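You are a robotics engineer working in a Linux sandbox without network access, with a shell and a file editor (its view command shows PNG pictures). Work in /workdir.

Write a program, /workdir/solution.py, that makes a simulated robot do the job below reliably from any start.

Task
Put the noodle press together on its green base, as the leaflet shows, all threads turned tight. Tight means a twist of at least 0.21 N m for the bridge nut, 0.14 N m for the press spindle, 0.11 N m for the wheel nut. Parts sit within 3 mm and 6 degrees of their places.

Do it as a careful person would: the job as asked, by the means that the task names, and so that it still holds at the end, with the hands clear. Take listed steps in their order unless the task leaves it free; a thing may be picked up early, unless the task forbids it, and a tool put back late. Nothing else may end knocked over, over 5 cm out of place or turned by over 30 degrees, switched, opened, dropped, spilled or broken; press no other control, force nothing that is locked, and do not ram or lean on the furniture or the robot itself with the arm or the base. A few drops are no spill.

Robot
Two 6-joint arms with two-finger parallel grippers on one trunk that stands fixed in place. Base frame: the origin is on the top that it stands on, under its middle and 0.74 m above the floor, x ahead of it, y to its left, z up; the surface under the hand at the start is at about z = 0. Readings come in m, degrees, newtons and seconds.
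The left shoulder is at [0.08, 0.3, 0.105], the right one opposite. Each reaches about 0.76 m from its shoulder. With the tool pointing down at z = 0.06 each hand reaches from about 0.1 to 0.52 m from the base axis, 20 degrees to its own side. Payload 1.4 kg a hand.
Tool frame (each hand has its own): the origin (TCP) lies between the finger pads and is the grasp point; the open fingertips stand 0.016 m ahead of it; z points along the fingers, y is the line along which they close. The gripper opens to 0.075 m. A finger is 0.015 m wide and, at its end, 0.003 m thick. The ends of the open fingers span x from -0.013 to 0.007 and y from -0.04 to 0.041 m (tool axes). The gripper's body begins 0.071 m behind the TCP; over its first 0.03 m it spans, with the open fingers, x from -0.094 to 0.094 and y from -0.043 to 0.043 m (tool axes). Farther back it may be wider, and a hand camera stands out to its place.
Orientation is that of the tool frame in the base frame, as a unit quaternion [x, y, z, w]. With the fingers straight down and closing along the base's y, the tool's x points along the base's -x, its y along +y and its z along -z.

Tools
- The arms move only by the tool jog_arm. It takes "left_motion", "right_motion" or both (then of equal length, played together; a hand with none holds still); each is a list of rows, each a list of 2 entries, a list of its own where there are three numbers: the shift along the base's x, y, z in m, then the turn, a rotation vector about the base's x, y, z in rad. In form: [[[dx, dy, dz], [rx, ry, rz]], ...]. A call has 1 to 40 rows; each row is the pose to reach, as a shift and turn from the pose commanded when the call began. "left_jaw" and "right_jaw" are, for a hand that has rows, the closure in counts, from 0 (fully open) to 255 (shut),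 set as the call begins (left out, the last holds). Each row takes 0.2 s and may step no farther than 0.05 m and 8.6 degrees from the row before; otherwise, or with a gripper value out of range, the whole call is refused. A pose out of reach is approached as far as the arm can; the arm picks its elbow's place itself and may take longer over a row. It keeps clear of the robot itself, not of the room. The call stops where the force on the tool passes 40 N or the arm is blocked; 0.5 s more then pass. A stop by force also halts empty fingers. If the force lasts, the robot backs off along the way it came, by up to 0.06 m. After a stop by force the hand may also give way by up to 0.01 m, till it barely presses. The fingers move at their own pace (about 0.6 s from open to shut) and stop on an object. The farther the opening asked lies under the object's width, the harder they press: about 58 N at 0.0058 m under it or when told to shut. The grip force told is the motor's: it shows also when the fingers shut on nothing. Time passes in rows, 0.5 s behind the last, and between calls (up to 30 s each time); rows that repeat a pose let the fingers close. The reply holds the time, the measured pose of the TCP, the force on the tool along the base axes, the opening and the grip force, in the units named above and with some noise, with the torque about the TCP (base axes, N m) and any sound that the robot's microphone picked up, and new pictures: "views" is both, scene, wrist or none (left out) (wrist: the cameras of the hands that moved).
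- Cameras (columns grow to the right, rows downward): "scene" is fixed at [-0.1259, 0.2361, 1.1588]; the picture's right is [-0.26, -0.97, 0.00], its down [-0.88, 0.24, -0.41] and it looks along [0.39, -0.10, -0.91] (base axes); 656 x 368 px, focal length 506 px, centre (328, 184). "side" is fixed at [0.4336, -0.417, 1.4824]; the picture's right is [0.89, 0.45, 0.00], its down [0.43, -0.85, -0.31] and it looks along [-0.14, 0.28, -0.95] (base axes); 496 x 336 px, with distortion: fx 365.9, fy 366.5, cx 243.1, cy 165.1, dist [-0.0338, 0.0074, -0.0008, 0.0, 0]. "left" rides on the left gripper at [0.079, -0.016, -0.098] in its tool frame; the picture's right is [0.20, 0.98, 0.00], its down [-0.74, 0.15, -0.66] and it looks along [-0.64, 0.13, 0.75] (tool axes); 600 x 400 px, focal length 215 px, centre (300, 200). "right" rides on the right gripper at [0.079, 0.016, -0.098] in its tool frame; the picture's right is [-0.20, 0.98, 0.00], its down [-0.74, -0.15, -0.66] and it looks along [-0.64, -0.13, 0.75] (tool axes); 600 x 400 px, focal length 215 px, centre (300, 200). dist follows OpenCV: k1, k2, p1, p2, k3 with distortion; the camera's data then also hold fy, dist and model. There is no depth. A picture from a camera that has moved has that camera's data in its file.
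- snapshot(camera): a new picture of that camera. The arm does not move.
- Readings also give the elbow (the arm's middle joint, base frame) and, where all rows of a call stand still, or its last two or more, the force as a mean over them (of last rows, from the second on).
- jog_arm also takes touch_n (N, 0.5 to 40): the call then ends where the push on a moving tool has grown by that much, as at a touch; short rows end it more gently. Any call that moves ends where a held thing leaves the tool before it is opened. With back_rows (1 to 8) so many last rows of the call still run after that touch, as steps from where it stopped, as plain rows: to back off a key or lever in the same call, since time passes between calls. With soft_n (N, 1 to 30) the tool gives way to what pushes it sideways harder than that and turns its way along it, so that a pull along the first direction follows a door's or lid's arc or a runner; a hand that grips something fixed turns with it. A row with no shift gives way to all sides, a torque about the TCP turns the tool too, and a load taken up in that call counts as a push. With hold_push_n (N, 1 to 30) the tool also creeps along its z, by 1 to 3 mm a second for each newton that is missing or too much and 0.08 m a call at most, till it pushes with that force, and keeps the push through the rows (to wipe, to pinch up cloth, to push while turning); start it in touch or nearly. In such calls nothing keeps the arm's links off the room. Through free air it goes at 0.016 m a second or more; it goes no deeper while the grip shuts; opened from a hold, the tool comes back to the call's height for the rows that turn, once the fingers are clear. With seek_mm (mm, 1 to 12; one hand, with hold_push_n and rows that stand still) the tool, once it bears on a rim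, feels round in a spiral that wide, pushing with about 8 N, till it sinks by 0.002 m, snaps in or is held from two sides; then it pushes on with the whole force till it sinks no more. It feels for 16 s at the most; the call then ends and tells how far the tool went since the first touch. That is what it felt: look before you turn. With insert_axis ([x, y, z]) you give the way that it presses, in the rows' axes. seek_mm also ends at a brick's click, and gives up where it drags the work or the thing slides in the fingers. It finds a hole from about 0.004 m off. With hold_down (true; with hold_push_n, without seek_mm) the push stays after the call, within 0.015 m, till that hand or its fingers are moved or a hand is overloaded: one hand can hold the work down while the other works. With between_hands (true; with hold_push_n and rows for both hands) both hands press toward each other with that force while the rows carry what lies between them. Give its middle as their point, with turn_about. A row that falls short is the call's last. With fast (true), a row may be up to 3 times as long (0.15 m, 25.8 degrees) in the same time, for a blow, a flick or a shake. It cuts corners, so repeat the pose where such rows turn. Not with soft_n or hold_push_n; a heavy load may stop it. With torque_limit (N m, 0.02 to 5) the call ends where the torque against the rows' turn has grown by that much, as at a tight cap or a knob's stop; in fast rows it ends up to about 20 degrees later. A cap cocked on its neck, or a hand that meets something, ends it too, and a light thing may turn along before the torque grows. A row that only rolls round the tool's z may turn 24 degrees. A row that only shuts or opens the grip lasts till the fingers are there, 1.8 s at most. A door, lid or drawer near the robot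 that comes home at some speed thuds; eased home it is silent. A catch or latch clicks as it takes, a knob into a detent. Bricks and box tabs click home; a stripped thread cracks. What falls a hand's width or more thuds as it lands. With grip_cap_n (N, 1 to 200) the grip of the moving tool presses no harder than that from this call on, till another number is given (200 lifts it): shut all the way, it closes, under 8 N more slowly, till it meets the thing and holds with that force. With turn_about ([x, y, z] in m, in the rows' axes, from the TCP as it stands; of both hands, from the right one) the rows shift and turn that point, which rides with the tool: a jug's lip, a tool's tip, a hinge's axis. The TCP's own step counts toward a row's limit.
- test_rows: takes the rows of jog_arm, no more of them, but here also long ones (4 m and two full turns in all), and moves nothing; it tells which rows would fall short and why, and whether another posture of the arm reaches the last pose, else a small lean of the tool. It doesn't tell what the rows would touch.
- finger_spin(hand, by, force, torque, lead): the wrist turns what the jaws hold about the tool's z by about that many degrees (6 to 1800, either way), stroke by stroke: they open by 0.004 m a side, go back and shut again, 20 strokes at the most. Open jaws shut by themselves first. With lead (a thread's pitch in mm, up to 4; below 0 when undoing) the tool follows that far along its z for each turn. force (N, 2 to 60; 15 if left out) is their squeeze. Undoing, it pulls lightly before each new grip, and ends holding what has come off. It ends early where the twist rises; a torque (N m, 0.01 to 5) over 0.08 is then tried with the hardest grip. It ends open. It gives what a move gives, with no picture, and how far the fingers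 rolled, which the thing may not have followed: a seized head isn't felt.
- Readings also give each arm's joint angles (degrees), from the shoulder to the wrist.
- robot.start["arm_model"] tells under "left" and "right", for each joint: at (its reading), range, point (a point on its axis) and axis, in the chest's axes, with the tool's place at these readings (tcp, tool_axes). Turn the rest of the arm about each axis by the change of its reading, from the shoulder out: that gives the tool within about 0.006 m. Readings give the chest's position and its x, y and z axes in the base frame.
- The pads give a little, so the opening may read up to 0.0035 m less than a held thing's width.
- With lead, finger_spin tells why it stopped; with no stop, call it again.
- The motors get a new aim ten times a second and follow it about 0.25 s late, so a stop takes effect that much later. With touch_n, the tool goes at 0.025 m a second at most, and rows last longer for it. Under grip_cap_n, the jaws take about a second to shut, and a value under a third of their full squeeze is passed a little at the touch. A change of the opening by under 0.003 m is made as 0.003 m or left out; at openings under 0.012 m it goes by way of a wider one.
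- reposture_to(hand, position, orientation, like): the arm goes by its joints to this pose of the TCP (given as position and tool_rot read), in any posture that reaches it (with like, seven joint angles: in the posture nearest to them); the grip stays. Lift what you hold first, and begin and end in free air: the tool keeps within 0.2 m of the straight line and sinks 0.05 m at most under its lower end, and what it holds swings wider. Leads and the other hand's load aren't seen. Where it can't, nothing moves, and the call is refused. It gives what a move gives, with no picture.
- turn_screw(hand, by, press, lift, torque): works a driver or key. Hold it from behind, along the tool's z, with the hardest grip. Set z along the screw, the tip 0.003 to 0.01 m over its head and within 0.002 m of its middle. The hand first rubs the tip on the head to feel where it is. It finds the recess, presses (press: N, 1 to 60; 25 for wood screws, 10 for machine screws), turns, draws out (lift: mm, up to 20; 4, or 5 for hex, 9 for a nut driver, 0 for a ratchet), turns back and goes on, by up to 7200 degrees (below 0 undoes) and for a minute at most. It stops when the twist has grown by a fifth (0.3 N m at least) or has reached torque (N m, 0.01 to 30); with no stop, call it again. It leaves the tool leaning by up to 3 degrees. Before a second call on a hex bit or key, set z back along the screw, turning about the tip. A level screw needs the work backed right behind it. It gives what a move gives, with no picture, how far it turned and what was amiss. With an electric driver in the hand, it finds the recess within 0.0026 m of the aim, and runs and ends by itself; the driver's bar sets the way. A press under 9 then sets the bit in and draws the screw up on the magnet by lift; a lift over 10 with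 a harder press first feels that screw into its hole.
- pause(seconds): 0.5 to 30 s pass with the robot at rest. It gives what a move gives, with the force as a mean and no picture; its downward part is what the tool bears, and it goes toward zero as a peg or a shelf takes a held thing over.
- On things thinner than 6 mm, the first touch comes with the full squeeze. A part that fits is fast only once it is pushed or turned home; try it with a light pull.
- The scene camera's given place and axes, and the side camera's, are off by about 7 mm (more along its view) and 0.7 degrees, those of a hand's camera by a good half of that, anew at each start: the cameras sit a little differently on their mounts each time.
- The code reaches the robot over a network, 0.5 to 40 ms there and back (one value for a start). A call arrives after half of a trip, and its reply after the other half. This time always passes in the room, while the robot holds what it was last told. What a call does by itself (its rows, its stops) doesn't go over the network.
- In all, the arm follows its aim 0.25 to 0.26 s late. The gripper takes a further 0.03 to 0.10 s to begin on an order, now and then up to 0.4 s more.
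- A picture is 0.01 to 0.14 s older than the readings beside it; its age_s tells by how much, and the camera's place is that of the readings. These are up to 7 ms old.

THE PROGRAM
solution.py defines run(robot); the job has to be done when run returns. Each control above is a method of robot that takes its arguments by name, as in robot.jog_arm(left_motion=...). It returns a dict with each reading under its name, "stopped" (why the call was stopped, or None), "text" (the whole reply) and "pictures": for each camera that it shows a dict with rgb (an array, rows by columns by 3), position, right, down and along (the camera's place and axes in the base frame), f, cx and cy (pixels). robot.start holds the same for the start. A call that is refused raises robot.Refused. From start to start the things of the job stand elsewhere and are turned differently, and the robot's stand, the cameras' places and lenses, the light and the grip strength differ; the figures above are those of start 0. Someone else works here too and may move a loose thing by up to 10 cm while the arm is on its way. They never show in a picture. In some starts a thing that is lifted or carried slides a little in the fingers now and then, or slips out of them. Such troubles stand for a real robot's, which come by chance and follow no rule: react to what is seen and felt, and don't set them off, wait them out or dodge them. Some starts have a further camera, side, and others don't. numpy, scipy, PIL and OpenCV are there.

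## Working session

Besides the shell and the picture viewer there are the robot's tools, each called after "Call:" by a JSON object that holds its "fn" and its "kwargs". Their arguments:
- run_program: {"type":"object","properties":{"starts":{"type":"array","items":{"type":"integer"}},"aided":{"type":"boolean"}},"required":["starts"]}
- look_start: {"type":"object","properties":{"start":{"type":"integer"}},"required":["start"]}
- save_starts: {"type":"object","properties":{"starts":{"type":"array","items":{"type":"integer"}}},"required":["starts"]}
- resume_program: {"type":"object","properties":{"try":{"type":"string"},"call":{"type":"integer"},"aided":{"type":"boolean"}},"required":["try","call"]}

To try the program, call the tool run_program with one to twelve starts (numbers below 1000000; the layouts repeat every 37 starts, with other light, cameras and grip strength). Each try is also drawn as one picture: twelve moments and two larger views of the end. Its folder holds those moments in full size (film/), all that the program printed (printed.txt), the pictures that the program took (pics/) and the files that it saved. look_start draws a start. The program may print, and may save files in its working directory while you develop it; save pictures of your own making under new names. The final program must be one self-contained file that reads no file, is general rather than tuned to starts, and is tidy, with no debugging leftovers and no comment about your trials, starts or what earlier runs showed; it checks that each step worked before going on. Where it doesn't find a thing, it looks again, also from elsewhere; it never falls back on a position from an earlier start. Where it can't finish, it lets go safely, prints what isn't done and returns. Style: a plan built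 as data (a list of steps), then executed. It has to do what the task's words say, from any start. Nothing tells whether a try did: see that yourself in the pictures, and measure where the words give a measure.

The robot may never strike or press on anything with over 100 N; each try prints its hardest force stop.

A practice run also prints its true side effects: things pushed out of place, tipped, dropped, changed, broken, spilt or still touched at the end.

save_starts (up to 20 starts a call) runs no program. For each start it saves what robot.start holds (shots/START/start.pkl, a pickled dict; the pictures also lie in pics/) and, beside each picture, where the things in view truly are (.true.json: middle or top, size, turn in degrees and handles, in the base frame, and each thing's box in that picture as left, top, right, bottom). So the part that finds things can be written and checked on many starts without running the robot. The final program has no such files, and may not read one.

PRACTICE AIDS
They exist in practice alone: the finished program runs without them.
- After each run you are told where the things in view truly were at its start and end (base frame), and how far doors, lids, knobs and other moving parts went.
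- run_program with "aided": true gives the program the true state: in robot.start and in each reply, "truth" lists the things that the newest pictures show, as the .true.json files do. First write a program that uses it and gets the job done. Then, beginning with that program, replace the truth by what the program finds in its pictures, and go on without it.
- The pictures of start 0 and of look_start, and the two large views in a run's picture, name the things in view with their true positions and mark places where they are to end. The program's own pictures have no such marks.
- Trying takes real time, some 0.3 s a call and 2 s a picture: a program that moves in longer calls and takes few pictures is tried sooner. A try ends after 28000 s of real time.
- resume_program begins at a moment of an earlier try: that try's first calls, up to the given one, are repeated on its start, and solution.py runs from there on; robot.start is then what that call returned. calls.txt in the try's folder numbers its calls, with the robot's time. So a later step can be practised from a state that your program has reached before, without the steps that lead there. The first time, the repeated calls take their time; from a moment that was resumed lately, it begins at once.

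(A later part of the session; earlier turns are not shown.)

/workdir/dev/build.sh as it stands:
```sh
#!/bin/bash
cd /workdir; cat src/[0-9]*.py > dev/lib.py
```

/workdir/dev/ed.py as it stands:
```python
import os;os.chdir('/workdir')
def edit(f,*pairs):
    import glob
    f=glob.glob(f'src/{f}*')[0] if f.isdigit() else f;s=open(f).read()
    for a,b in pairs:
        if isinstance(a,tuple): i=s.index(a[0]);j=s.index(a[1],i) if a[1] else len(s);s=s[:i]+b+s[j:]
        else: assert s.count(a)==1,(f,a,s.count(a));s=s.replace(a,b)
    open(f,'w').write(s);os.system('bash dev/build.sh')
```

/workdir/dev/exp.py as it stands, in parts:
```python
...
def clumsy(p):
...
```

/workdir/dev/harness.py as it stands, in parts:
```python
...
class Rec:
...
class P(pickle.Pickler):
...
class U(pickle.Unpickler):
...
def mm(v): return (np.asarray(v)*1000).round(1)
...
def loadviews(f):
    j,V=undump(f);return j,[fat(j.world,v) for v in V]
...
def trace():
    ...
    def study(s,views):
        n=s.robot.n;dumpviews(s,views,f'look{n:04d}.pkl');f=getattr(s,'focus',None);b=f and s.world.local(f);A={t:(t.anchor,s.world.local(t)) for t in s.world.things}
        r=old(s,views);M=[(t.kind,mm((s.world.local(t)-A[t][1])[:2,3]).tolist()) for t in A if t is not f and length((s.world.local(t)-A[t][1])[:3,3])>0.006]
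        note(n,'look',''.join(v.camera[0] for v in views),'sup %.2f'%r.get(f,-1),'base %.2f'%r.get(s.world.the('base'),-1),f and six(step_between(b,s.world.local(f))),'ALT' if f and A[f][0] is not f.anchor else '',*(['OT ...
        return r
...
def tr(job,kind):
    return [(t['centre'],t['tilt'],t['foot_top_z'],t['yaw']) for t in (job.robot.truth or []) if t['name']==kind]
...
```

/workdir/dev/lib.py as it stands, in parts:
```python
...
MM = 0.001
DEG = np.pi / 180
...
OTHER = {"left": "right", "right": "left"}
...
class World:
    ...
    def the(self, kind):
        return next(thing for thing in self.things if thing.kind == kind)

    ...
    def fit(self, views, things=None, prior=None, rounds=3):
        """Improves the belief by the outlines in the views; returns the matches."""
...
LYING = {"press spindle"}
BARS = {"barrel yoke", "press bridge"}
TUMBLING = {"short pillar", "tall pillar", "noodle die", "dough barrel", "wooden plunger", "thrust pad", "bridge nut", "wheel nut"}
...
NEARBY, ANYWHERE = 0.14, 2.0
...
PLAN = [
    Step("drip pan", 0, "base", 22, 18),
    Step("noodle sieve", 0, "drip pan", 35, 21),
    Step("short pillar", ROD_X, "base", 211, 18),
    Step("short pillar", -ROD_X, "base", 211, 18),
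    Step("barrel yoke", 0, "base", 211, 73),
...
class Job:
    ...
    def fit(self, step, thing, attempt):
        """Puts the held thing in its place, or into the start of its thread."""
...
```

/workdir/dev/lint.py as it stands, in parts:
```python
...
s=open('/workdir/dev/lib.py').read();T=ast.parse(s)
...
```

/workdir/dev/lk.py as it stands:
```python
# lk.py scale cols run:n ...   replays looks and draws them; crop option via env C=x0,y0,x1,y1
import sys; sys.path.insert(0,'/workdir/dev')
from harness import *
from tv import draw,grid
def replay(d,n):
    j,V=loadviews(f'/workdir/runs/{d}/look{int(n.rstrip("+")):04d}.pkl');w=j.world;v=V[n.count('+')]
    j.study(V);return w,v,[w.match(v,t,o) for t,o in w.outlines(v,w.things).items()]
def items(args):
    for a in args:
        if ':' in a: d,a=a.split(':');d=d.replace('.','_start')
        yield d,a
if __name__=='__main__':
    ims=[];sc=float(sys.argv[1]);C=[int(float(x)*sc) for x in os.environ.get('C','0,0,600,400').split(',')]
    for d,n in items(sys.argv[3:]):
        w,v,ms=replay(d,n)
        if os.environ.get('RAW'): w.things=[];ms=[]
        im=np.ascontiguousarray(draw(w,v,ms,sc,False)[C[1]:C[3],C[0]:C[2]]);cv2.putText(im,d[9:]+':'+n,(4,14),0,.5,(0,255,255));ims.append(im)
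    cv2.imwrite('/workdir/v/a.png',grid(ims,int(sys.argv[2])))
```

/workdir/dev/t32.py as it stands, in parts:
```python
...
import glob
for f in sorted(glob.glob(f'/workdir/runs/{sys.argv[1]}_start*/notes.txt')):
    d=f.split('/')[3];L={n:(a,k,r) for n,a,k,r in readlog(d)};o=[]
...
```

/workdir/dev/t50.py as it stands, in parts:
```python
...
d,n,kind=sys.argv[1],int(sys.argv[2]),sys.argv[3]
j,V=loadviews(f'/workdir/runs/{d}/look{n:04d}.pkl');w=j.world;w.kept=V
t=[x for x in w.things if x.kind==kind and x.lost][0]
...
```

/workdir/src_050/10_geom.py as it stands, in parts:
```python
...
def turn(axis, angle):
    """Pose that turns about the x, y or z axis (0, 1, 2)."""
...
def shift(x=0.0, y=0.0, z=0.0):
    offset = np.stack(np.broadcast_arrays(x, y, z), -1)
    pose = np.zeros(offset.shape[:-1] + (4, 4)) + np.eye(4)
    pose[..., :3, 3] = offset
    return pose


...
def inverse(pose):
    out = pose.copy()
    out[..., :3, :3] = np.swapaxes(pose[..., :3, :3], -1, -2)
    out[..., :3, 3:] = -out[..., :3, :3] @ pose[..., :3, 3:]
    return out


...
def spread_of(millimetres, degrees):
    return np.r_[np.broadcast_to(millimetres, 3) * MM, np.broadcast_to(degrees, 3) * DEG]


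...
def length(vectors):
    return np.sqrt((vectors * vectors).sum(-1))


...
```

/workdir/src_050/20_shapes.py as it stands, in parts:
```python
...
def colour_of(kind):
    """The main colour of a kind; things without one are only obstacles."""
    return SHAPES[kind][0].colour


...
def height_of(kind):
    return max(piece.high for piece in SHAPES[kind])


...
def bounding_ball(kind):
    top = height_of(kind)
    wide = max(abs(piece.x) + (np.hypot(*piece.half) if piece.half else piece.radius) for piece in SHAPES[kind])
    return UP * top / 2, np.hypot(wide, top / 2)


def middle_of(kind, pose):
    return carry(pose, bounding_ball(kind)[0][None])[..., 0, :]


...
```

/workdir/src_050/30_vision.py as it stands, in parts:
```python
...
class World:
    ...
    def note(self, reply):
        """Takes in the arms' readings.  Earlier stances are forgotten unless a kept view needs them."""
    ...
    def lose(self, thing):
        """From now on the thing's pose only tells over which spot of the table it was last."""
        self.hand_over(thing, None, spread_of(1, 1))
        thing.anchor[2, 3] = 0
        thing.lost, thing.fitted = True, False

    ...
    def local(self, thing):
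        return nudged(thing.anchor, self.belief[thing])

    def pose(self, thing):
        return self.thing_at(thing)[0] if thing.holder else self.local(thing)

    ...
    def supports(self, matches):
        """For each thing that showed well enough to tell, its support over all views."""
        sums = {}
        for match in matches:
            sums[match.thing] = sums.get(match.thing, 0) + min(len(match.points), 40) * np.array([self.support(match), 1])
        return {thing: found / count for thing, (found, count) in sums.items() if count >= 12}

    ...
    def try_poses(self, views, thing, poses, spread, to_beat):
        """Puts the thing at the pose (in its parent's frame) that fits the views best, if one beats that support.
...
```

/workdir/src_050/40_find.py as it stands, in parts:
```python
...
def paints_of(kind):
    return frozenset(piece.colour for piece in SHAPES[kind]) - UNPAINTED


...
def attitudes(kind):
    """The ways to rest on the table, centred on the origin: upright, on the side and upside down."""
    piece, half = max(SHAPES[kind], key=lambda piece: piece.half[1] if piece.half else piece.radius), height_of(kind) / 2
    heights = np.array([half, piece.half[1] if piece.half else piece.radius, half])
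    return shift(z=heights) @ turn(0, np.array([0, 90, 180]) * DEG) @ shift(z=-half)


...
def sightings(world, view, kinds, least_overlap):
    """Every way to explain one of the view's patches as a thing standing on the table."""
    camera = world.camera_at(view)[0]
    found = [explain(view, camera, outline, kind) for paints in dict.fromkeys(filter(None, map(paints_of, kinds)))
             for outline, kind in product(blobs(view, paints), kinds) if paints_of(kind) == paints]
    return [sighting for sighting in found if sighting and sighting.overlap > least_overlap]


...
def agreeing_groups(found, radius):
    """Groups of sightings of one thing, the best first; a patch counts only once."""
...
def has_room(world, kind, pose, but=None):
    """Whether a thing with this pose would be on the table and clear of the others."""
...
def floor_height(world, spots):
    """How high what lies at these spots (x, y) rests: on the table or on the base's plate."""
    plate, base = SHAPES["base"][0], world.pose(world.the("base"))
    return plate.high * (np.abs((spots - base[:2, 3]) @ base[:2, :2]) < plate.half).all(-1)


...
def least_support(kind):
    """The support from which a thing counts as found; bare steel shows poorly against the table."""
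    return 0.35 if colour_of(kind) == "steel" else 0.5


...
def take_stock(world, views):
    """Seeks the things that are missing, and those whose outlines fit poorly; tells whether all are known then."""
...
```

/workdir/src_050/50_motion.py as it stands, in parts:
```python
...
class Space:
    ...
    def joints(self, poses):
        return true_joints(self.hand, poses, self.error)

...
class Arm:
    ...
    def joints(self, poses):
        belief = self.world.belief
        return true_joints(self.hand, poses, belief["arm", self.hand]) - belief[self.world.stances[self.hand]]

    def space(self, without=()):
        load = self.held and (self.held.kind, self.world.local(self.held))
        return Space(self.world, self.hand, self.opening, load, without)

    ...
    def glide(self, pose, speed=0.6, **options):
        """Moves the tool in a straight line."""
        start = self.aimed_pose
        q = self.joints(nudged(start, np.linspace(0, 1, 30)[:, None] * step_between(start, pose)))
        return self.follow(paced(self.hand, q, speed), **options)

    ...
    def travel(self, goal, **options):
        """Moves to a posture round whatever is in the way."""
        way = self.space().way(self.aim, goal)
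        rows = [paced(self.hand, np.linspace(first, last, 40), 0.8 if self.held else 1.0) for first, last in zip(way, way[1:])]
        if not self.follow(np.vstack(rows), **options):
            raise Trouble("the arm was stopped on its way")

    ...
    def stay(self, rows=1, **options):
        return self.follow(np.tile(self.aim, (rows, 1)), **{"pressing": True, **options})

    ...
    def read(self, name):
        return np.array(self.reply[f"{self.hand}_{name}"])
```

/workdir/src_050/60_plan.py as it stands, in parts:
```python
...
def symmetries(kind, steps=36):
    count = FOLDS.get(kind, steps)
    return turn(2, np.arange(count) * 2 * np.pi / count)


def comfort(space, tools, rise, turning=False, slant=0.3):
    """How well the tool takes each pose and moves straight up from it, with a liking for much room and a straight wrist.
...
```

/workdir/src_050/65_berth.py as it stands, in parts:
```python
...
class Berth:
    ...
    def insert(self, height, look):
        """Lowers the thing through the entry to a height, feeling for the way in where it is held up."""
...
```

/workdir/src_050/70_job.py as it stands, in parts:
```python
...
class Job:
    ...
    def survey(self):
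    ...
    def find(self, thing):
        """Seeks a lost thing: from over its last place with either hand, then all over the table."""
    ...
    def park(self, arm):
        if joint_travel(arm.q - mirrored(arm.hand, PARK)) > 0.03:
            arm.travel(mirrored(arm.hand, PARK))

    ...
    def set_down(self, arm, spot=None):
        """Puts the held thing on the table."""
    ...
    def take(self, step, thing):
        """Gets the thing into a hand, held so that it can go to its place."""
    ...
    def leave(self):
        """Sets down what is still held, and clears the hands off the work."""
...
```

```bash
cd /workdir; cat > /tmp/e.py <<'E'
from ed import edit
edit('40',('''BARS = {"barrel yoke", "press bridge"}
''','''BARS = {"barrel yoke", "press bridge"}
LOW = BARS | {"hand wheel"}
'''),
('''    z, height = floor_height(world, np.dstack([x, y])), middle_of(kind, attitude)[2] * (2 if colour_of(kind) == "rim" else 1)
''','''    z, height = floor_height(world, np.dstack([x, y])), middle_of(kind, attitude)[2]
    height += (colour_of(kind) == "rim") * height_of(kind) / 2
'''),
(('def propped(kind, pose):','def take_stock('),'''def propped(kind, pose):
    """The ways in which a thing that would lie so may have one side up on an edge, or lie on top of something low."""
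    middle, headings = shift(*middle_of(kind, pose)), turn(2, np.arange(6) * 60 * DEG)
    tilts = headings @ turn(0, np.arctan(PERCH / bounding_ball(kind)[1])) @ inverse(headings)
    return shift(z=PERCH) @ middle @ np.r_[[np.eye(4)], tilts] @ inverse(middle) @ pose


@contextmanager
def overlooking(things):
    for thing in things:
        thing.lost = True
    try:
        yield
    finally:
        for thing in things:
            thing.lost = False


def locate(world, views, thing, reach, to_beat, dropped=False, ruled_out=(), hunches=()):
    """Seeks a thing in the views, within reach of where it was; tells whether it is found."""
    kind, last = thing.kind, middle_of(thing.kind, world.pose(thing))[:2]
    most, tumbled = 26 if dropped else 12, dropped and kind in TUMBLING | BARS
    search = partial(likely_poses, world, views, kind, middle=last, reach=reach + 0.06)

    def possible(poses):
        return [pose for pose in poses if length(middle_of(kind, pose)[:2] - last) < reach and has_room(world, kind, pose, thing)
                and all(length(middle_of(kind, pose) - place) > 0.025 for place in ruled_out)]

    groups = agreeing_groups([s for view in views for s in sightings(world, view, [kind], 0.55)], 0.02)
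    guesses = [max(group, key=lambda s: s.overlap).pose for group in groups if has_room(world, kind, group[0].pose, thing)][:6]
    if not paints_of(kind):
        guesses = search(attitudes(kind)[int(kind in LYING)], count=12)
    elif tumbled:
        guesses += [pose for attitude in attitudes(kind)[:2] for pose in search(attitude, count=2 if hunches else 4)]
    else:
        guesses += [pose for pose in search(attitudes(kind)[0], count=2 if reach < ANYWHERE else 6) if pose[2, 2] > 0]
    guesses, doubt = possible([*guesses, *hunches])[:most], np.clip(0.15 * bounding_ball(kind)[1] / MM * tumbled, 2.5, 8)
    support = world.try_poses(views, thing, guesses, spread_of([doubt, doubt, 0.05], [0.03, 0.03, 5]), to_beat)
    if dropped and support < 0.7:
        flat = [world.pose(thing)] if support else list({round(pose[2, 2]): pose for pose in guesses[::-1]}.values())
        with overlooking([other for other in world.present if other.kind in LOW and colour_of(other.kind) != colour_of(kind)]):
            flat += possible(shift(z=-PERCH) @ search(shift(z=PERCH) @ attitudes(kind)[int(kind in LYING)], count=2))
        raised = [*hunches, *(tilted for pose in flat for tilted in propped(kind, pose))]
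        support = world.try_poses(views, thing, raised, spread_of(5, 6), max(support + 0.2, 0.72)) or support
    thing.lost &= not support
    return support > 0


'''),
('''NEARBY, ANYWHERE = 0.14, 2.0
''','''NEARBY, ANYWHERE = 0.14, 2.0
PERCH = 12 * MM
'''))
E
cd dev; PYTHONPATH=.:$PYTHONPATH python /tmp/e.py; cd ..; python dev/lint.py
cat >> dev/exp.py <<'E'
def perch(table):
  @guarded
  def run(robot):
    trace();job=Job(Rec(robot));job.survey();s=int(os.getcwd().split('start')[-1]);w=job.world;rnd=np.random.default_rng(s)
    for i,on in table(s):
        step=PLAN[i]._replace(on='base');thing=w.the(step.kind);under=w.the(on);job.wanted=thing;job.ruled_out=[];job.failed_grips=[];job.spent_spots=[];dropped=False
        if thing.lost or under.lost: continue
        note('STEP',i,step.kind,'ON',on)
        for k in range(5):
            try:
                if not thing.holder: job.take(step,thing)
                if not dropped:
                    arm=job.arms[thing.holder];job.park(job.arms[OTHER[arm.hand]]);r=0.75*bounding_ball(step.kind)[1]
                    for _ in range(60):
                        at=middle_of(on,w.pose(under))*[1,1,0]+np.r_[rnd.uniform(-r,r,2),height_of(on)+.035]
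                        tools=shift(*at)@attitudes(step.kind)[int(step.kind in LYING)]@symmetries(None)@inverse(w.local(thing));c=comfort(arm.space(),tools,.03)
                        if c.max()>0: break
                    else: note('NO WAY');job.set_down(arm);break
                    dropped=True;arm.travel(arm.joints(tools[c.argmax()]));arm.held=None;w.lose(thing);arm.stay(opening=arm.hold.opening);arm.glide(shift(z=.04)@arm.pose);note(job.robot.n,'DROPPED from',at.round(3))
                    job.find(thing);job.take(step,thing)
                note('TAKEN');job.set_down(job.arms[thing.holder]);note('RESULT',tr(job,step.kind));break
            except job.mishaps as t:
                note('TROUBLE',t,tr(job,step.kind))
                if 'nowhere' in str(t): break
        job.leave()
    note('END')
  return run
E
cat > solution.py <<'E'
import sys; sys.path.insert(0,'/workdir/dev')
from exp import *
Y,B,W,S='barrel yoke','press bridge','hand wheel','noodle sieve'
T=[[(0,Y),(1,Y),(0,B),(1,W),(4,B),(11,W),(15,B)],[(0,Y),(0,W),(1,B),(4,W),(15,Y),(0,S),(1,Y)]]
run = perch(lambda s:T[s%2])
E
```

```text
lines 2727 longest 140 over130 14
```

Call:
{"fn": "run_program", "kwargs": {"starts": [129,130,131,126], "aided": true}}

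```text
start 129: the program ran to its end; ended at 701 s after 405 calls; force stops 1, the hardest at 40 N; side effects: none; picture: runs/052_start129/film.png
truly, at the start (base frame, m): drip pan middle [0.181, 0.214, 0.009], turned -9.0 degrees; noodle sieve middle [0.194, 0.362, 0.013], turned 116.0 degrees; barrel yoke middle [0.366, 0.21, 0.008], turned -76.0 degrees; noodle die middle [0.391, -0.245, 0.007], turned 79.0 degrees; dough barrel middle [0.328, -0.565, 0.03], turned 139.0 degrees; wooden plunger middle [0.228, -0.508, 0.04], turned 104.0 degrees; thrust pad middle [0.288, -0.203, 0.009], turned 148.0 degrees; press bridge middle [0.506, 0.173, 0.012], turned -86.0 degrees; short pillar middle [0.53, 0.035, 0.028], turned 154.0 degrees; tall pillar middle [0.52, -0.122, 0.05], turned -78.0 degrees; short pillar middle [0.418, -0.311, 0.028], turned 129.0 degrees; tall pillar middle [0.531, -0.203, 0.05], turned -55.0 degrees; hand wheel middle [0.572, 0.392, 0.006], turned -109.0 degrees; bridge nut middle [0.247, 0.047, 0.01], turned -53.0 degrees; bridge nut middle [0.577, -0.435, 0.01], turned 174.0 degrees; press spindle middle [0.324, -0.358, 0.013], turned 139.0 degrees
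truly, at the end (base frame, m): drip pan middle [0.239, -0.048, 0.027], turned 67.0 degrees; noodle sieve middle [0.17, -0.038, 0.013], turned 94.0 degrees; barrel yoke middle [0.378, 0.202, 0.008], turned -89.0 degrees; noodle die middle [0.391, -0.245, 0.007], turned 79.0 degrees; dough barrel middle [0.328, -0.565, 0.03], turned 139.0 degrees; wooden plunger middle [0.228, -0.508, 0.04], turned 104.0 degrees; thrust pad middle [0.288, -0.203, 0.009], turned 148.0 degrees; press bridge middle [0.506, 0.173, 0.012], turned -86.0 degrees; short pillar middle [0.53, 0.035, 0.028], turned 154.0 degrees; tall pillar middle [0.52, -0.122, 0.05], turned -78.0 degrees; short pillar middle [0.418, -0.311, 0.028], turned 129.0 degrees; tall pillar middle [0.531, -0.203, 0.05], turned -55.0 degrees; hand wheel middle [0.139, 0.123, 0.006], turned 61.0 degrees; bridge nut middle [0.247, 0.047, 0.01], turned -53.0 degrees; bridge nut middle [0.577, -0.435, 0.01], turned 174.0 degrees; press spindle middle [0.324, -0.358, 0.013], turned 139.0 degrees

start 130: the program ran to its end; ended at 656 s after 359 calls; force stops 0; side effects: none; picture: runs/052_start130/film.png
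truly, at the start (base frame, m): drip pan middle [0.146, 0.082, 0.009], turned -125.0 degrees; noodle sieve middle [0.196, 0.272, 0.013], turned 176.0 degrees; barrel yoke middle [0.441, 0.072, 0.008], turned -153.0 degrees; noodle die middle [0.168, -0.588, 0.007], turned -128.0 degrees; dough barrel middle [0.175, -0.112, 0.03], turned 54.0 degrees; wooden plunger middle [0.376, -0.357, 0.04], turned 100.0 degrees; thrust pad middle [0.238, -0.325, 0.009], turned 161.0 degrees; press bridge middle [0.624, 0.204, 0.012], turned -100.0 degrees; short pillar middle [0.495, -0.157, 0.028], turned 86.0 degrees; tall pillar middle [0.469, -0.233, 0.05], turned -67.0 degrees; short pillar middle [0.281, -0.477, 0.028], turned -104.0 degrees; tall pillar middle [0.362, -0.301, 0.05], turned -101.0 degrees; hand wheel middle [0.42, 0.275, 0.006], turned -30.0 degrees; bridge nut middle [0.498, -0.343, 0.01], turned 69.0 degrees; bridge nut middle [0.296, -0.354, 0.01], turned -55.0 degrees; press spindle middle [0.546, -0.617, 0.013], turned -21.0 degrees
truly, at the end (base frame, m): drip pan middle [0.258, 0.038, 0.009], turned -150.0 degrees; noodle sieve middle [0.339, 0.155, 0.013], turned 109.0 degrees; barrel yoke middle [0.458, 0.078, 0.008], turned -119.0 degrees; noodle die middle [0.168, -0.588, 0.007], turned -128.0 degrees; dough barrel middle [0.175, -0.113, 0.03], turned 54.0 degrees; wooden plunger middle [0.376, -0.357, 0.04], turned 100.0 degrees; thrust pad middle [0.238, -0.325, 0.009], turned 161.0 degrees; press bridge middle [0.249, -0.014, 0.032], turned -125.0 degrees; short pillar middle [0.495, -0.157, 0.028], turned 86.0 degrees; tall pillar middle [0.469, -0.233, 0.05], turned -67.0 degrees; short pillar middle [0.281, -0.477, 0.028], turned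 -104.0 degrees; tall pillar middle [0.362, -0.301, 0.05], turned -101.0 degrees; hand wheel middle [0.421, 0.276, 0.006], turned -30.0 degrees; bridge nut middle [0.498, -0.343, 0.01], turned 69.0 degrees; bridge nut middle [0.296, -0.354, 0.01], turned -55.0 degrees; press spindle middle [0.546, -0.617, 0.013], turned -21.0 degrees

start 131: the program ran to its end; ended at 511 s after 249 calls; force stops 0; side effects: none; picture: runs/052_start131/film.png
truly, at the start (base frame, m): drip pan middle [0.227, 0.283, 0.009], turned -33.0 degrees; noodle sieve middle [0.235, 0.509, 0.013], turned -18.0 degrees; barrel yoke middle [0.391, 0.289, 0.008], turned -88.0 degrees; noodle die middle [0.177, -0.013, 0.007], turned -87.0 degrees; dough barrel middle [0.28, -0.109, 0.03], turned -98.0 degrees; wooden plunger middle [0.365, -0.151, 0.04], turned 77.0 degrees; thrust pad middle [0.134, -0.201, 0.009], turned -148.0 degrees; press bridge middle [0.497, 0.268, 0.012], turned 71.0 degrees; short pillar middle [0.508, 0.077, 0.028], turned -72.0 degrees; tall pillar middle [0.435, -0.108, 0.05], turned -96.0 degrees; short pillar middle [0.241, -0.039, 0.028], turned 175.0 degrees; tall pillar middle [0.525, -0.143, 0.05], turned -93.0 degrees; hand wheel middle [0.474, 0.531, 0.006], turned -165.0 degrees; bridge nut middle [0.277, -0.276, 0.01], turned -25.0 degrees; bridge nut middle [0.269, -0.217, 0.01], turned -125.0 degrees; press spindle middle [0.344, -0.453, 0.013], turned -173.0 degrees
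truly, at the end (base frame, m): drip pan middle [0.471, 0.498, 0.021], turned 156.0 degrees; noodle sieve middle [0.182, 0.12, 0.013], turned -60.0 degrees; barrel yoke middle [0.539, 0.558, 0.015], turned -34.0 degrees; noodle die middle [0.177, -0.013, 0.007], turned -87.0 degrees; dough barrel middle [0.28, -0.109, 0.03], turned -98.0 degrees; wooden plunger middle [0.365, -0.151, 0.04], turned 77.0 degrees; thrust pad middle [0.134, -0.201, 0.009], turned -148.0 degrees; press bridge middle [0.497, 0.268, 0.012], turned 71.0 degrees; short pillar middle [0.508, 0.077, 0.028], turned -72.0 degrees; tall pillar middle [0.435, -0.108, 0.05], turned -96.0 degrees; short pillar middle [0.241, -0.039, 0.028], turned 175.0 degrees; tall pillar middle [0.525, -0.143, 0.05], turned -93.0 degrees; hand wheel middle [0.474, 0.531, 0.006], turned -165.0 degrees; bridge nut middle [0.277, -0.276, 0.01], turned -25.0 degrees; bridge nut middle [0.269, -0.217, 0.01], turned -125.0 degrees; press spindle middle [0.344, -0.453, 0.013], turned -173.0 degrees

start 126: the program ran to its end; ended at 671 s after 373 calls; force stops 0; side effects: none; picture: runs/052_start126/film.png
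truly, at the start (base frame, m): drip pan middle [0.194, 0.154, 0.009], turned 9.0 degrees; noodle sieve middle [0.275, 0.393, 0.013], turned -61.0 degrees; barrel yoke middle [0.323, 0.212, 0.008], turned -89.0 degrees; noodle die middle [0.256, -0.24, 0.007], turned -140.0 degrees; dough barrel middle [0.188, -0.45, 0.03], turned 57.0 degrees; wooden plunger middle [0.166, -0.08, 0.04], turned 93.0 degrees; thrust pad middle [0.35, -0.488, 0.009], turned 84.0 degrees; press bridge middle [0.512, 0.004, 0.012], turned 79.0 degrees; short pillar middle [0.42, -0.21, 0.028], turned -152.0 degrees; tall pillar middle [0.357, -0.21, 0.05], turned -65.0 degrees; short pillar middle [0.455, -0.269, 0.028], turned 43.0 degrees; tall pillar middle [0.402, -0.283, 0.05], turned -80.0 degrees; hand wheel middle [0.441, 0.395, 0.006], turned 9.0 degrees; bridge nut middle [0.387, -0.377, 0.01], turned -91.0 degrees; bridge nut middle [0.401, -0.486, 0.01], turned -158.0 degrees; press spindle middle [0.584, -0.344, 0.013], turned -137.0 degrees
truly, at the end (base frame, m): drip pan middle [0.219, 0.122, 0.009], turned 79.0 degrees; noodle sieve middle [0.46, 0.16, 0.013], turned -43.0 degrees; barrel yoke middle [0.338, 0.2, 0.008], turned -90.0 degrees; noodle die middle [0.256, -0.24, 0.007], turned -140.0 degrees; dough barrel middle [0.188, -0.45, 0.03], turned 57.0 degrees; wooden plunger middle [0.166, -0.08, 0.04], turned 93.0 degrees; thrust pad middle [0.35, -0.488, 0.009], turned 84.0 degrees; press bridge middle [0.5, -0.039, 0.012], turned 90.0 degrees; short pillar middle [0.42, -0.21, 0.028], turned -152.0 degrees; tall pillar middle [0.357, -0.21, 0.05], turned -65.0 degrees; short pillar middle [0.455, -0.269, 0.028], turned 43.0 degrees; tall pillar middle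 [0.402, -0.283, 0.05], turned -80.0 degrees; hand wheel middle [0.22, 0.0, 0.006], turned 149.0 degrees; bridge nut middle [0.387, -0.377, 0.01], turned -91.0 degrees; bridge nut middle [0.401, -0.486, 0.01], turned -158.0 degrees; press spindle middle [0.584, -0.344, 0.013], turned -137.0 degrees
```

```bash
cd /workdir; for d in runs/052_start*; do echo == $d; grep -E "STEP|TROUBLE|FOUND|DROPPED|TAKEN|NO WAY|Error|!!|TOW" $d/notes.txt | grep -v "out of reach" | sed -E 's/, \[-?[0-9.]+, [0-9.]+\], -?[0-9.]+\)/)/g' | cut -c1-150; done
```

```text
== runs/052_start126
STEP 0 drip pan ON barrel yoke
NO WAY
STEP 1 noodle sieve ON barrel yoke
81 DROPPED from [0.329 0.238 0.051]
83 FOUND [0.337 0.251 0.028] [0.06 0.13 0.99] [([0.335, 0.253, 0.028], 7)]
TROUBLE it isn't where it was [([0.335, 0.253, 0.028], 7)]
TAKEN
STEP 0 drip pan ON press bridge
131 DROPPED from [ 0.479 -0.019  0.058]
133 FOUND [ 0.478 -0.018  0.027] [-0.04 -0.1   0.99] [([0.476, -0.017, 0.03], 6)]
TROUBLE it isn't where it was [([0.476, -0.017, 0.03], 6)]
TAKEN
STEP 1 noodle sieve ON hand wheel
182 DROPPED from [0.435 0.361 0.047]
184 FOUND [0.421 0.341 0.023] [-0.04 -0.2   0.98] [([0.419, 0.343, 0.022], 11)]
TROUBLE it isn't where it was [([0.419, 0.343, 0.022], 11)]
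TAKEN
STEP 4 barrel yoke ON press bridge
235 DROPPED from [ 0.555 -0.063  0.058]
241 FOUND [ 0.554 -0.06   0.008] [-0.03 -0.    1.  ] [([0.553, -0.058, 0.008], 0)]
TAKEN
STEP 11 press bridge ON hand wheel
NO WAY
STEP 15 hand wheel ON press bridge
TROUBLE it isn't where it was [([0.441, 0.395, 0.006], 0)]
340 DROPPED from [ 0.527 -0.051  0.058]
342 FOUND [ 0.533 -0.049  0.022] [ 0.34 -0.1   0.93] [([0.532, -0.047, 0.02], 21)]
TROUBLE it isn't where it was [([0.532, -0.047, 0.02], 21)]
TAKEN
== runs/052_start129
STEP 0 drip pan ON barrel yoke
53 DROPPED from [0.357 0.188 0.051]
55 FOUND [0.333 0.172 0.008] [ 0. -0.  1.] [([0.332, 0.173, 0.021], 14)]
TAKEN
STEP 0 drip pan ON hand wheel
96 DROPPED from [0.551 0.426 0.047]
98 FOUND [0.548 0.43  0.014] [-0.01  0.    1.  ] [([0.545, 0.436, 0.019], 12)]
TAKEN
STEP 1 noodle sieve ON press bridge
138 DROPPED from [0.474 0.18  0.058]
140 FOUND [0.473 0.179 0.03 ] [-0.21  0.35  0.91] [([0.473, 0.183, 0.029], 22)]
TROUBLE it isn't where it was [([0.473, 0.183, 0.029], 22)]
TAKEN
STEP 4 barrel yoke ON hand wheel
NO WAY
STEP 15 hand wheel ON barrel yoke
240 DROPPED from [0.407 0.169 0.051]
243 FOUND [0.418 0.176 0.019] [ 0.22 -0.13  0.97] [([0.418, 0.178, 0.017], 15)]
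TAKEN
STEP 0 drip pan ON noodle sieve
312 DROPPED from [ 0.214 -0.048  0.061]
TROUBLE it is nowhere to be seen [([0.24, -0.045, 0.029], 26)]
STEP 1 noodle sieve ON barrel yoke
TROUBLE the fingers didn't get it [([0.177, -0.039, 0.013], 0)]
TROUBLE the fingers didn't get it [([0.173, -0.039, 0.013], 0)]
TROUBLE the fingers didn't get it [([0.172, -0.038, 0.013], 0)]
389 !! stopped in row 4 (right hand): the force on the tool passed its limit at 40 N (the readings are from after the stop); the commanded pose is now
TROUBLE the fingers didn't get it [([0.171, -0.038, 0.013], 0)]
TROUBLE the fingers didn't get it [([0.17, -0.038, 0.013], 0)]
== runs/052_start130
STEP 0 drip pan ON barrel yoke
NO WAY
STEP 1 noodle sieve ON barrel yoke
114 DROPPED from [0.428 0.069 0.051]
116 FOUND [0.426 0.071 0.026] [-0.    0.04  1.  ] [([0.423, 0.071, 0.029], 0)]
TROUBLE it isn't where it was [([0.423, 0.071, 0.029], 0)]
TAKEN
STEP 0 drip pan ON press bridge
NO WAY
STEP 1 noodle sieve ON hand wheel
188 DROPPED from [0.391 0.309 0.047]
190 FOUND [0.388 0.31  0.026] [-0.14  0.18  0.97] [([0.385, 0.308, 0.024], 14)]
TAKEN
STEP 4 barrel yoke ON press bridge
NO WAY
STEP 11 press bridge ON hand wheel
323 DROPPED from [0.351 0.205 0.047]
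330 FOUND [0.361 0.235 0.015] [ 0.72  0.69 -0.  ] [([0.358, 0.234, 0.015], 90)]
TROUBLE it isn't where it was [([0.22, 0.022, 0.098], 61)]
TAKEN
TROUBLE there is no spot to set it down at [([0.22, 0.022, 0.098], 61)]
TAKEN
TROUBLE there is no spot to set it down at [([0.22, 0.022, 0.098], 61)]
TAKEN
TROUBLE there is no spot to set it down at [([0.22, 0.022, 0.098], 61)]
TAKEN
TROUBLE there is no spot to set it down at [([0.22, 0.022, 0.098], 61)]
== runs/052_start131
STEP 0 drip pan ON barrel yoke
50 DROPPED from [0.401 0.298 0.051]
52 FOUND [0.406 0.299 0.022] [-0.02 -0.01  1.  ] [([0.409, 0.298, 0.025], 0)]
TAKEN
STEP 0 drip pan ON hand wheel
94 DROPPED from [0.473 0.504 0.047]
96 FOUND [0.471 0.504 0.008] [0. 0. 1.] [([0.474, 0.501, 0.021], 0)]
TROUBLE it isn't where it was [([0.474, 0.501, 0.021], 0)]
TROUBLE it is nowhere to be seen [([0.474, 0.501, 0.021], 0)]
STEP 1 noodle sieve ON press bridge
155 DROPPED from [0.464 0.304 0.058]
157 FOUND [0.465 0.315 0.028] [-0.18  0.19  0.96] [([0.469, 0.314, 0.026], 17)]
TROUBLE it isn't where it was [([0.469, 0.314, 0.026], 17)]
TAKEN
STEP 4 barrel yoke ON hand wheel
201 DROPPED from [0.528 0.544 0.047]
TROUBLE a close look doesn't show it [([0.539, 0.558, 0.015], 13)]
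TROUBLE it is nowhere to be seen [([0.539, 0.558, 0.015], 13)]
```

```bash
cd /workdir/dev; export OMP_NUM_THREADS=1; sed -n '/STEP 4 barrel/,$p' ../runs/052_start131/notes.txt | cut -c1-110 | tail -14; RAW=1 python lk.py 0.7 3 052.131:203 052.131:205 052.131:207 052.129:314 052.129:317 052.131:96 2>&1 | tail -3
```

```text
201 DROPPED from [0.528 0.544 0.047]
201 FIND
201 STATE find t=398
203 look l sup -1.00 base -1.00 [0. 0. 0. 0. 0. 0.] 
205 look l sup 0.15 base -1.00 [0. 0. 0. 0. 0. 0.] 
207 look l sup 0.18 base -1.00 [0. 0. 0. 0. 0. 0.] 
TROUBLE a close look doesn't show it [([0.539, 0.558, 0.015], 13, [-0.004, 0.035], -34.0)]
207 FIND
207 STATE find t=415
209 look l sup -1.00 base -1.00 [ 0.  0.  0.  0. -0. -0.] 
213 look r sup -1.00 base -1.00 [0. 0. 0. 0. 0. 0.] 
249 look rrrrrrllllllss sup -1.00 base 0.86 [-0.4  0.1  0.   0.   0.   0. ] 
TROUBLE it is nowhere to be seen [([0.539, 0.558, 0.015], 13, [-0.004, 0.035], -34.0)]
END
    u=U(open(f,'rb'));u.robot=robot;return u.load()
        ~~~~^^^^^^^^
FileNotFoundError: [Errno 2] No such file or directory: '/workdir/runs/052_start129/look0314.pkl'
```

```bash
cd /workdir/dev; export OMP_NUM_THREADS=1; L=$(ls ../runs/052_start129 | grep -E "look03(1[3-9]|2)" | head -2 | sed 's/look0//; s/.pkl//'); set -- $L; python lk.py 0.7 3 052.131:203 052.131:205 052.131:207 052.129:$1 052.129:$2 052.131:96 2>&1 | tail -3; echo $L
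```

```text
315 318
```

View /workdir/v/a.png

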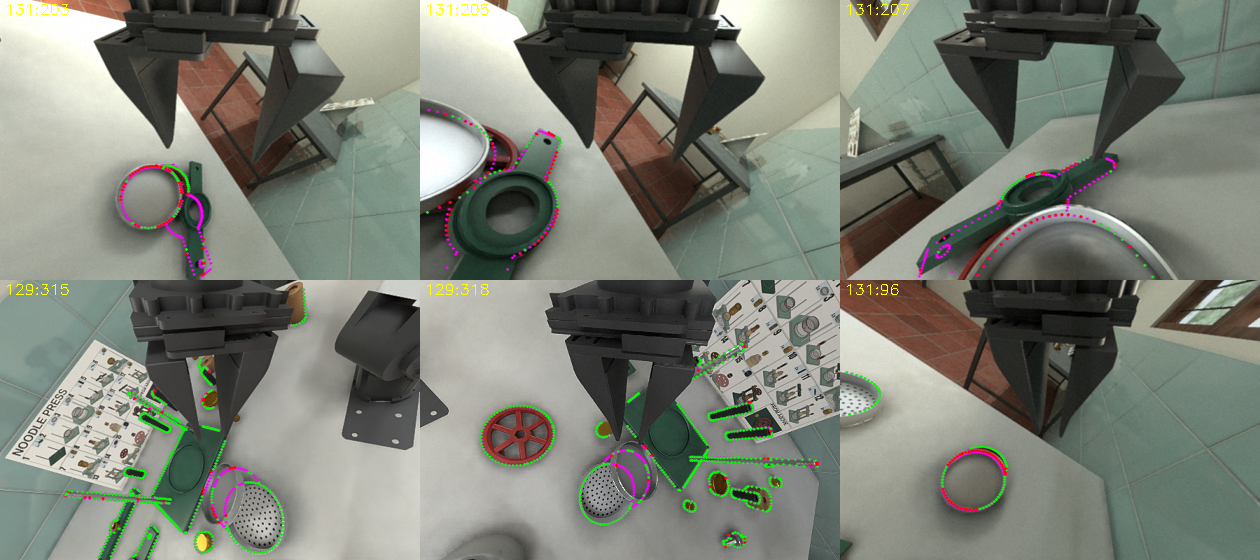

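```bash
cd /workdir/dev; export OMP_NUM_THREADS=1; cat > /tmp/e.py <<'E'
from ed import edit
edit('70',('''        if thing.kind in TUMBLING | BARS:
            self.inspect(thing)

    def inspect''','''        if thing.kind not in LYING:
            self.inspect(thing)

    def inspect'''))
edit('40',(('''    middle, headings = shift(*middle_of(kind, pose)), turn(2, np.arange(6) * 60 * DEG)''','''@contextmanager'''),
'''    middle, headings = shift(*middle_of(kind, pose)), turn(2, np.arange(10) * 108 * DEG)
    rises = np.repeat([PERCH, 2 * PERCH], 5)
    tilts = shift(z=rises) @ headings @ turn(0, np.arctan(rises / bounding_ball(kind)[1])) @ inverse(headings)
    return middle @ np.r_[[shift(z=PERCH)], tilts] @ inverse(middle) @ pose


'''),('turn(2, np.arange(10) * 108 * DEG)','turn(2, np.arange(10) * 72 * DEG)'))
E
PYTHONPATH=.:$PYTHONPATH python /tmp/e.py; timeout 550 python refind.py 052.129 052.131 052.126 2>&1 | cut -c1-210 | tail -30
```

```text
Traceback (most recent call last):
  File "/workdir/dev/refind.py", line 41, in <module>
    C=[c for a in sys.argv[1:] for c in cases(a.split(':')[0].replace('.','_start')) if ':' not in a or c[1]==int(a.split(':')[1])]
                                        ~~~~~^^^^^^^^^^^^^^^^^^^^^^^^^^^^^^^^^^^^^^^
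  File "/workdir/dev/refind.py", line 16, in cases
    if 'nowhere' in m: b=next(p[0] for p in P if p[0]>b and p[1]=='snapshot')+1
                         ~~~~^^^^^^^^^^^^^^^^^^^^^^^^^^^^^^^^^^^^^^^^^^^^^^^^
StopIteration
```

```bash
cd /workdir/dev; export OMP_NUM_THREADS=1; cat > refind1.py <<'E'
# first look of each search, replayed
from harness import *
import glob,re,ast
def one(c):
    d,n,T=c;j,V=loadviews(f'/workdir/runs/{d}/look{n:04d}.pkl');w=j.world;t=j.wanted;j.study(V);t0=time.time()
    ok=locate(w,V,t,NEARBY*(2 if paints_of(t.kind) else 1),least_support(t.kind)+.1,True);P=w.pose(t)
    return '%s %d %s %s'%(d[9:],n,t.kind,'s%.2f tilt %.0f/%s err %s'%(w.supports(w.fit(V,[t])).get(t,0),np.degrees(np.arccos(P[2,2].clip(-1,1))),T[1],mm(middle_of(t.kind,P)-T[0])) if ok else '- %s'%(T[:2],))+' %.1fs'%(time.time()-t0)
C=[]
for f in sorted(glob.glob(f'/workdir/runs/{sys.argv[1]}_start*/notes.txt')):
    N=open(f).read().split('\n')
    for i,l in enumerate(N):
        if l.endswith(' FIND'):
            L=[m for m in N[i:] if ' look ' in m];E=next(m for m in N[i:] if 'FOUND' in m or 'TROUBLE' in m)
            if '[([' in E: C+=[(f.split('/')[-2],int(m.split()[0]),ast.literal_eval(E[E.index('[(['):])[0]) for m in L[:1+('nowhere' in E)]]
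from multiprocessing import Pool
with Pool(2) as p:
    for r in p.imap(one,C): print(r,flush=True)
E
timeout 550 python refind1.py 052
```

```text
126 83 noodle sieve s0.90 tilt 8/7 err [ 1.6 -2.  -0.2] 1.3s
126 133 drip pan s0.92 tilt 6/6 err [ 2.2 -0.6 -2.6] 1.3s
126 184 noodle sieve s0.99 tilt 12/11 err [ 1.8 -1.9  0.7] 1.5s
126 237 barrel yoke s0.74 tilt 0/0 err [ 2.  -2.1 -0.1] 1.2s
126 342 hand wheel s0.96 tilt 21/21 err [ 0.7 -2.4  1.5] 1.4s
129 55 drip pan s0.76 tilt 0/14 err [  1.3  -1.2 -13. ] 0.4s
129 98 drip pan s0.92 tilt 1/12 err [ 2.5 -6.2 -4.6] 1.3s
129 140 noodle sieve s0.99 tilt 22/22 err [ 0.1 -2.4  1.8] 1.5s
129 243 hand wheel s0.96 tilt 15/15 err [-0.2 -2.5  1.9] 1.4s
129 315 drip pan s0.70 tilt 27/26 err [-4.1 -1.9  4.5] 1.0s
129 318 drip pan s0.94 tilt 25/26 err [-2.2  0.2  1.4] 1.4s
130 116 noodle sieve s0.94 tilt 2/0 err [ 2.9  0.4 -3.3] 1.3s
130 190 noodle sieve s1.00 tilt 13/14 err [2.8 1.7 2.3] 1.4s
130 326 press bridge s0.76 tilt 90/90 err [ 3.1  0.9 -0.1] 1.1s
131 52 drip pan s0.95 tilt 1/0 err [-2.7  1.3 -3. ] 1.2s
131 96 drip pan s0.87 tilt 0/0 err [ -2.9   3.1 -13. ] 0.4s
131 104 drip pan s0.98 tilt 0/0 err [-3.2 -0.8  0. ] 1.2s
131 107 drip pan s0.78 tilt 0/0 err [-3.4 -1.6 -0.1] 1.3s
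131 157 noodle sieve s0.89 tilt 17/17 err [-4.   0.8  1.6] 1.0s
131 203 barrel yoke s0.63 tilt 180/13 err [-6.7  0.9 -7.1] 3.1s
131 209 barrel yoke s0.67 tilt 0/13 err [-5.3  2.6 -7.1] 1.2s
131 213 barrel yoke s0.76 tilt 11/13 err [-6.   1.4  2.3] 3.9s
```

```bash
cd /workdir; rm -f runs/05[12]_start*/look*.pkl runs/05[12]_start*/state*.pkl; du -s runs/* | sort -n | tail -3; for d in runs/0[0-4]*_start*; do rm -rf $d/pics; rm -f $d/survey.pkl; done; du -sh runs; python dev/lint.py; cat > solution.py <<'E'
import sys; sys.path.insert(0,'/workdir/dev')
from exp import *
run = clumsy(0.2)
E
cat dev/brief.py
```

```text
122004	runs/047_start121
127552	runs/050_start135
187504	runs/047_start126
1.8G	runs
lines 2728 longest 140 over130 14
import sys,glob,re,itertools
for d in sorted(glob.glob('/workdir/runs/%s_start*'%sys.argv[1])):
    try: L=[l.strip()[8:] for l in open(d+'/notes.txt') if l.startswith('TROUBLE')]+['CRASH']*('Traceback' in open(d+'/notes.txt').read())
    except OSError: L=[l.strip() for l in open(d+'/printed.txt') if l.strip()]
    print(d.split('start')[-1],' | '.join(k[:70]+(' x%d'%n if n>1 else '') for k,n in ((k,len(list(g))) for k,g in itertools.groupby(L))))
```

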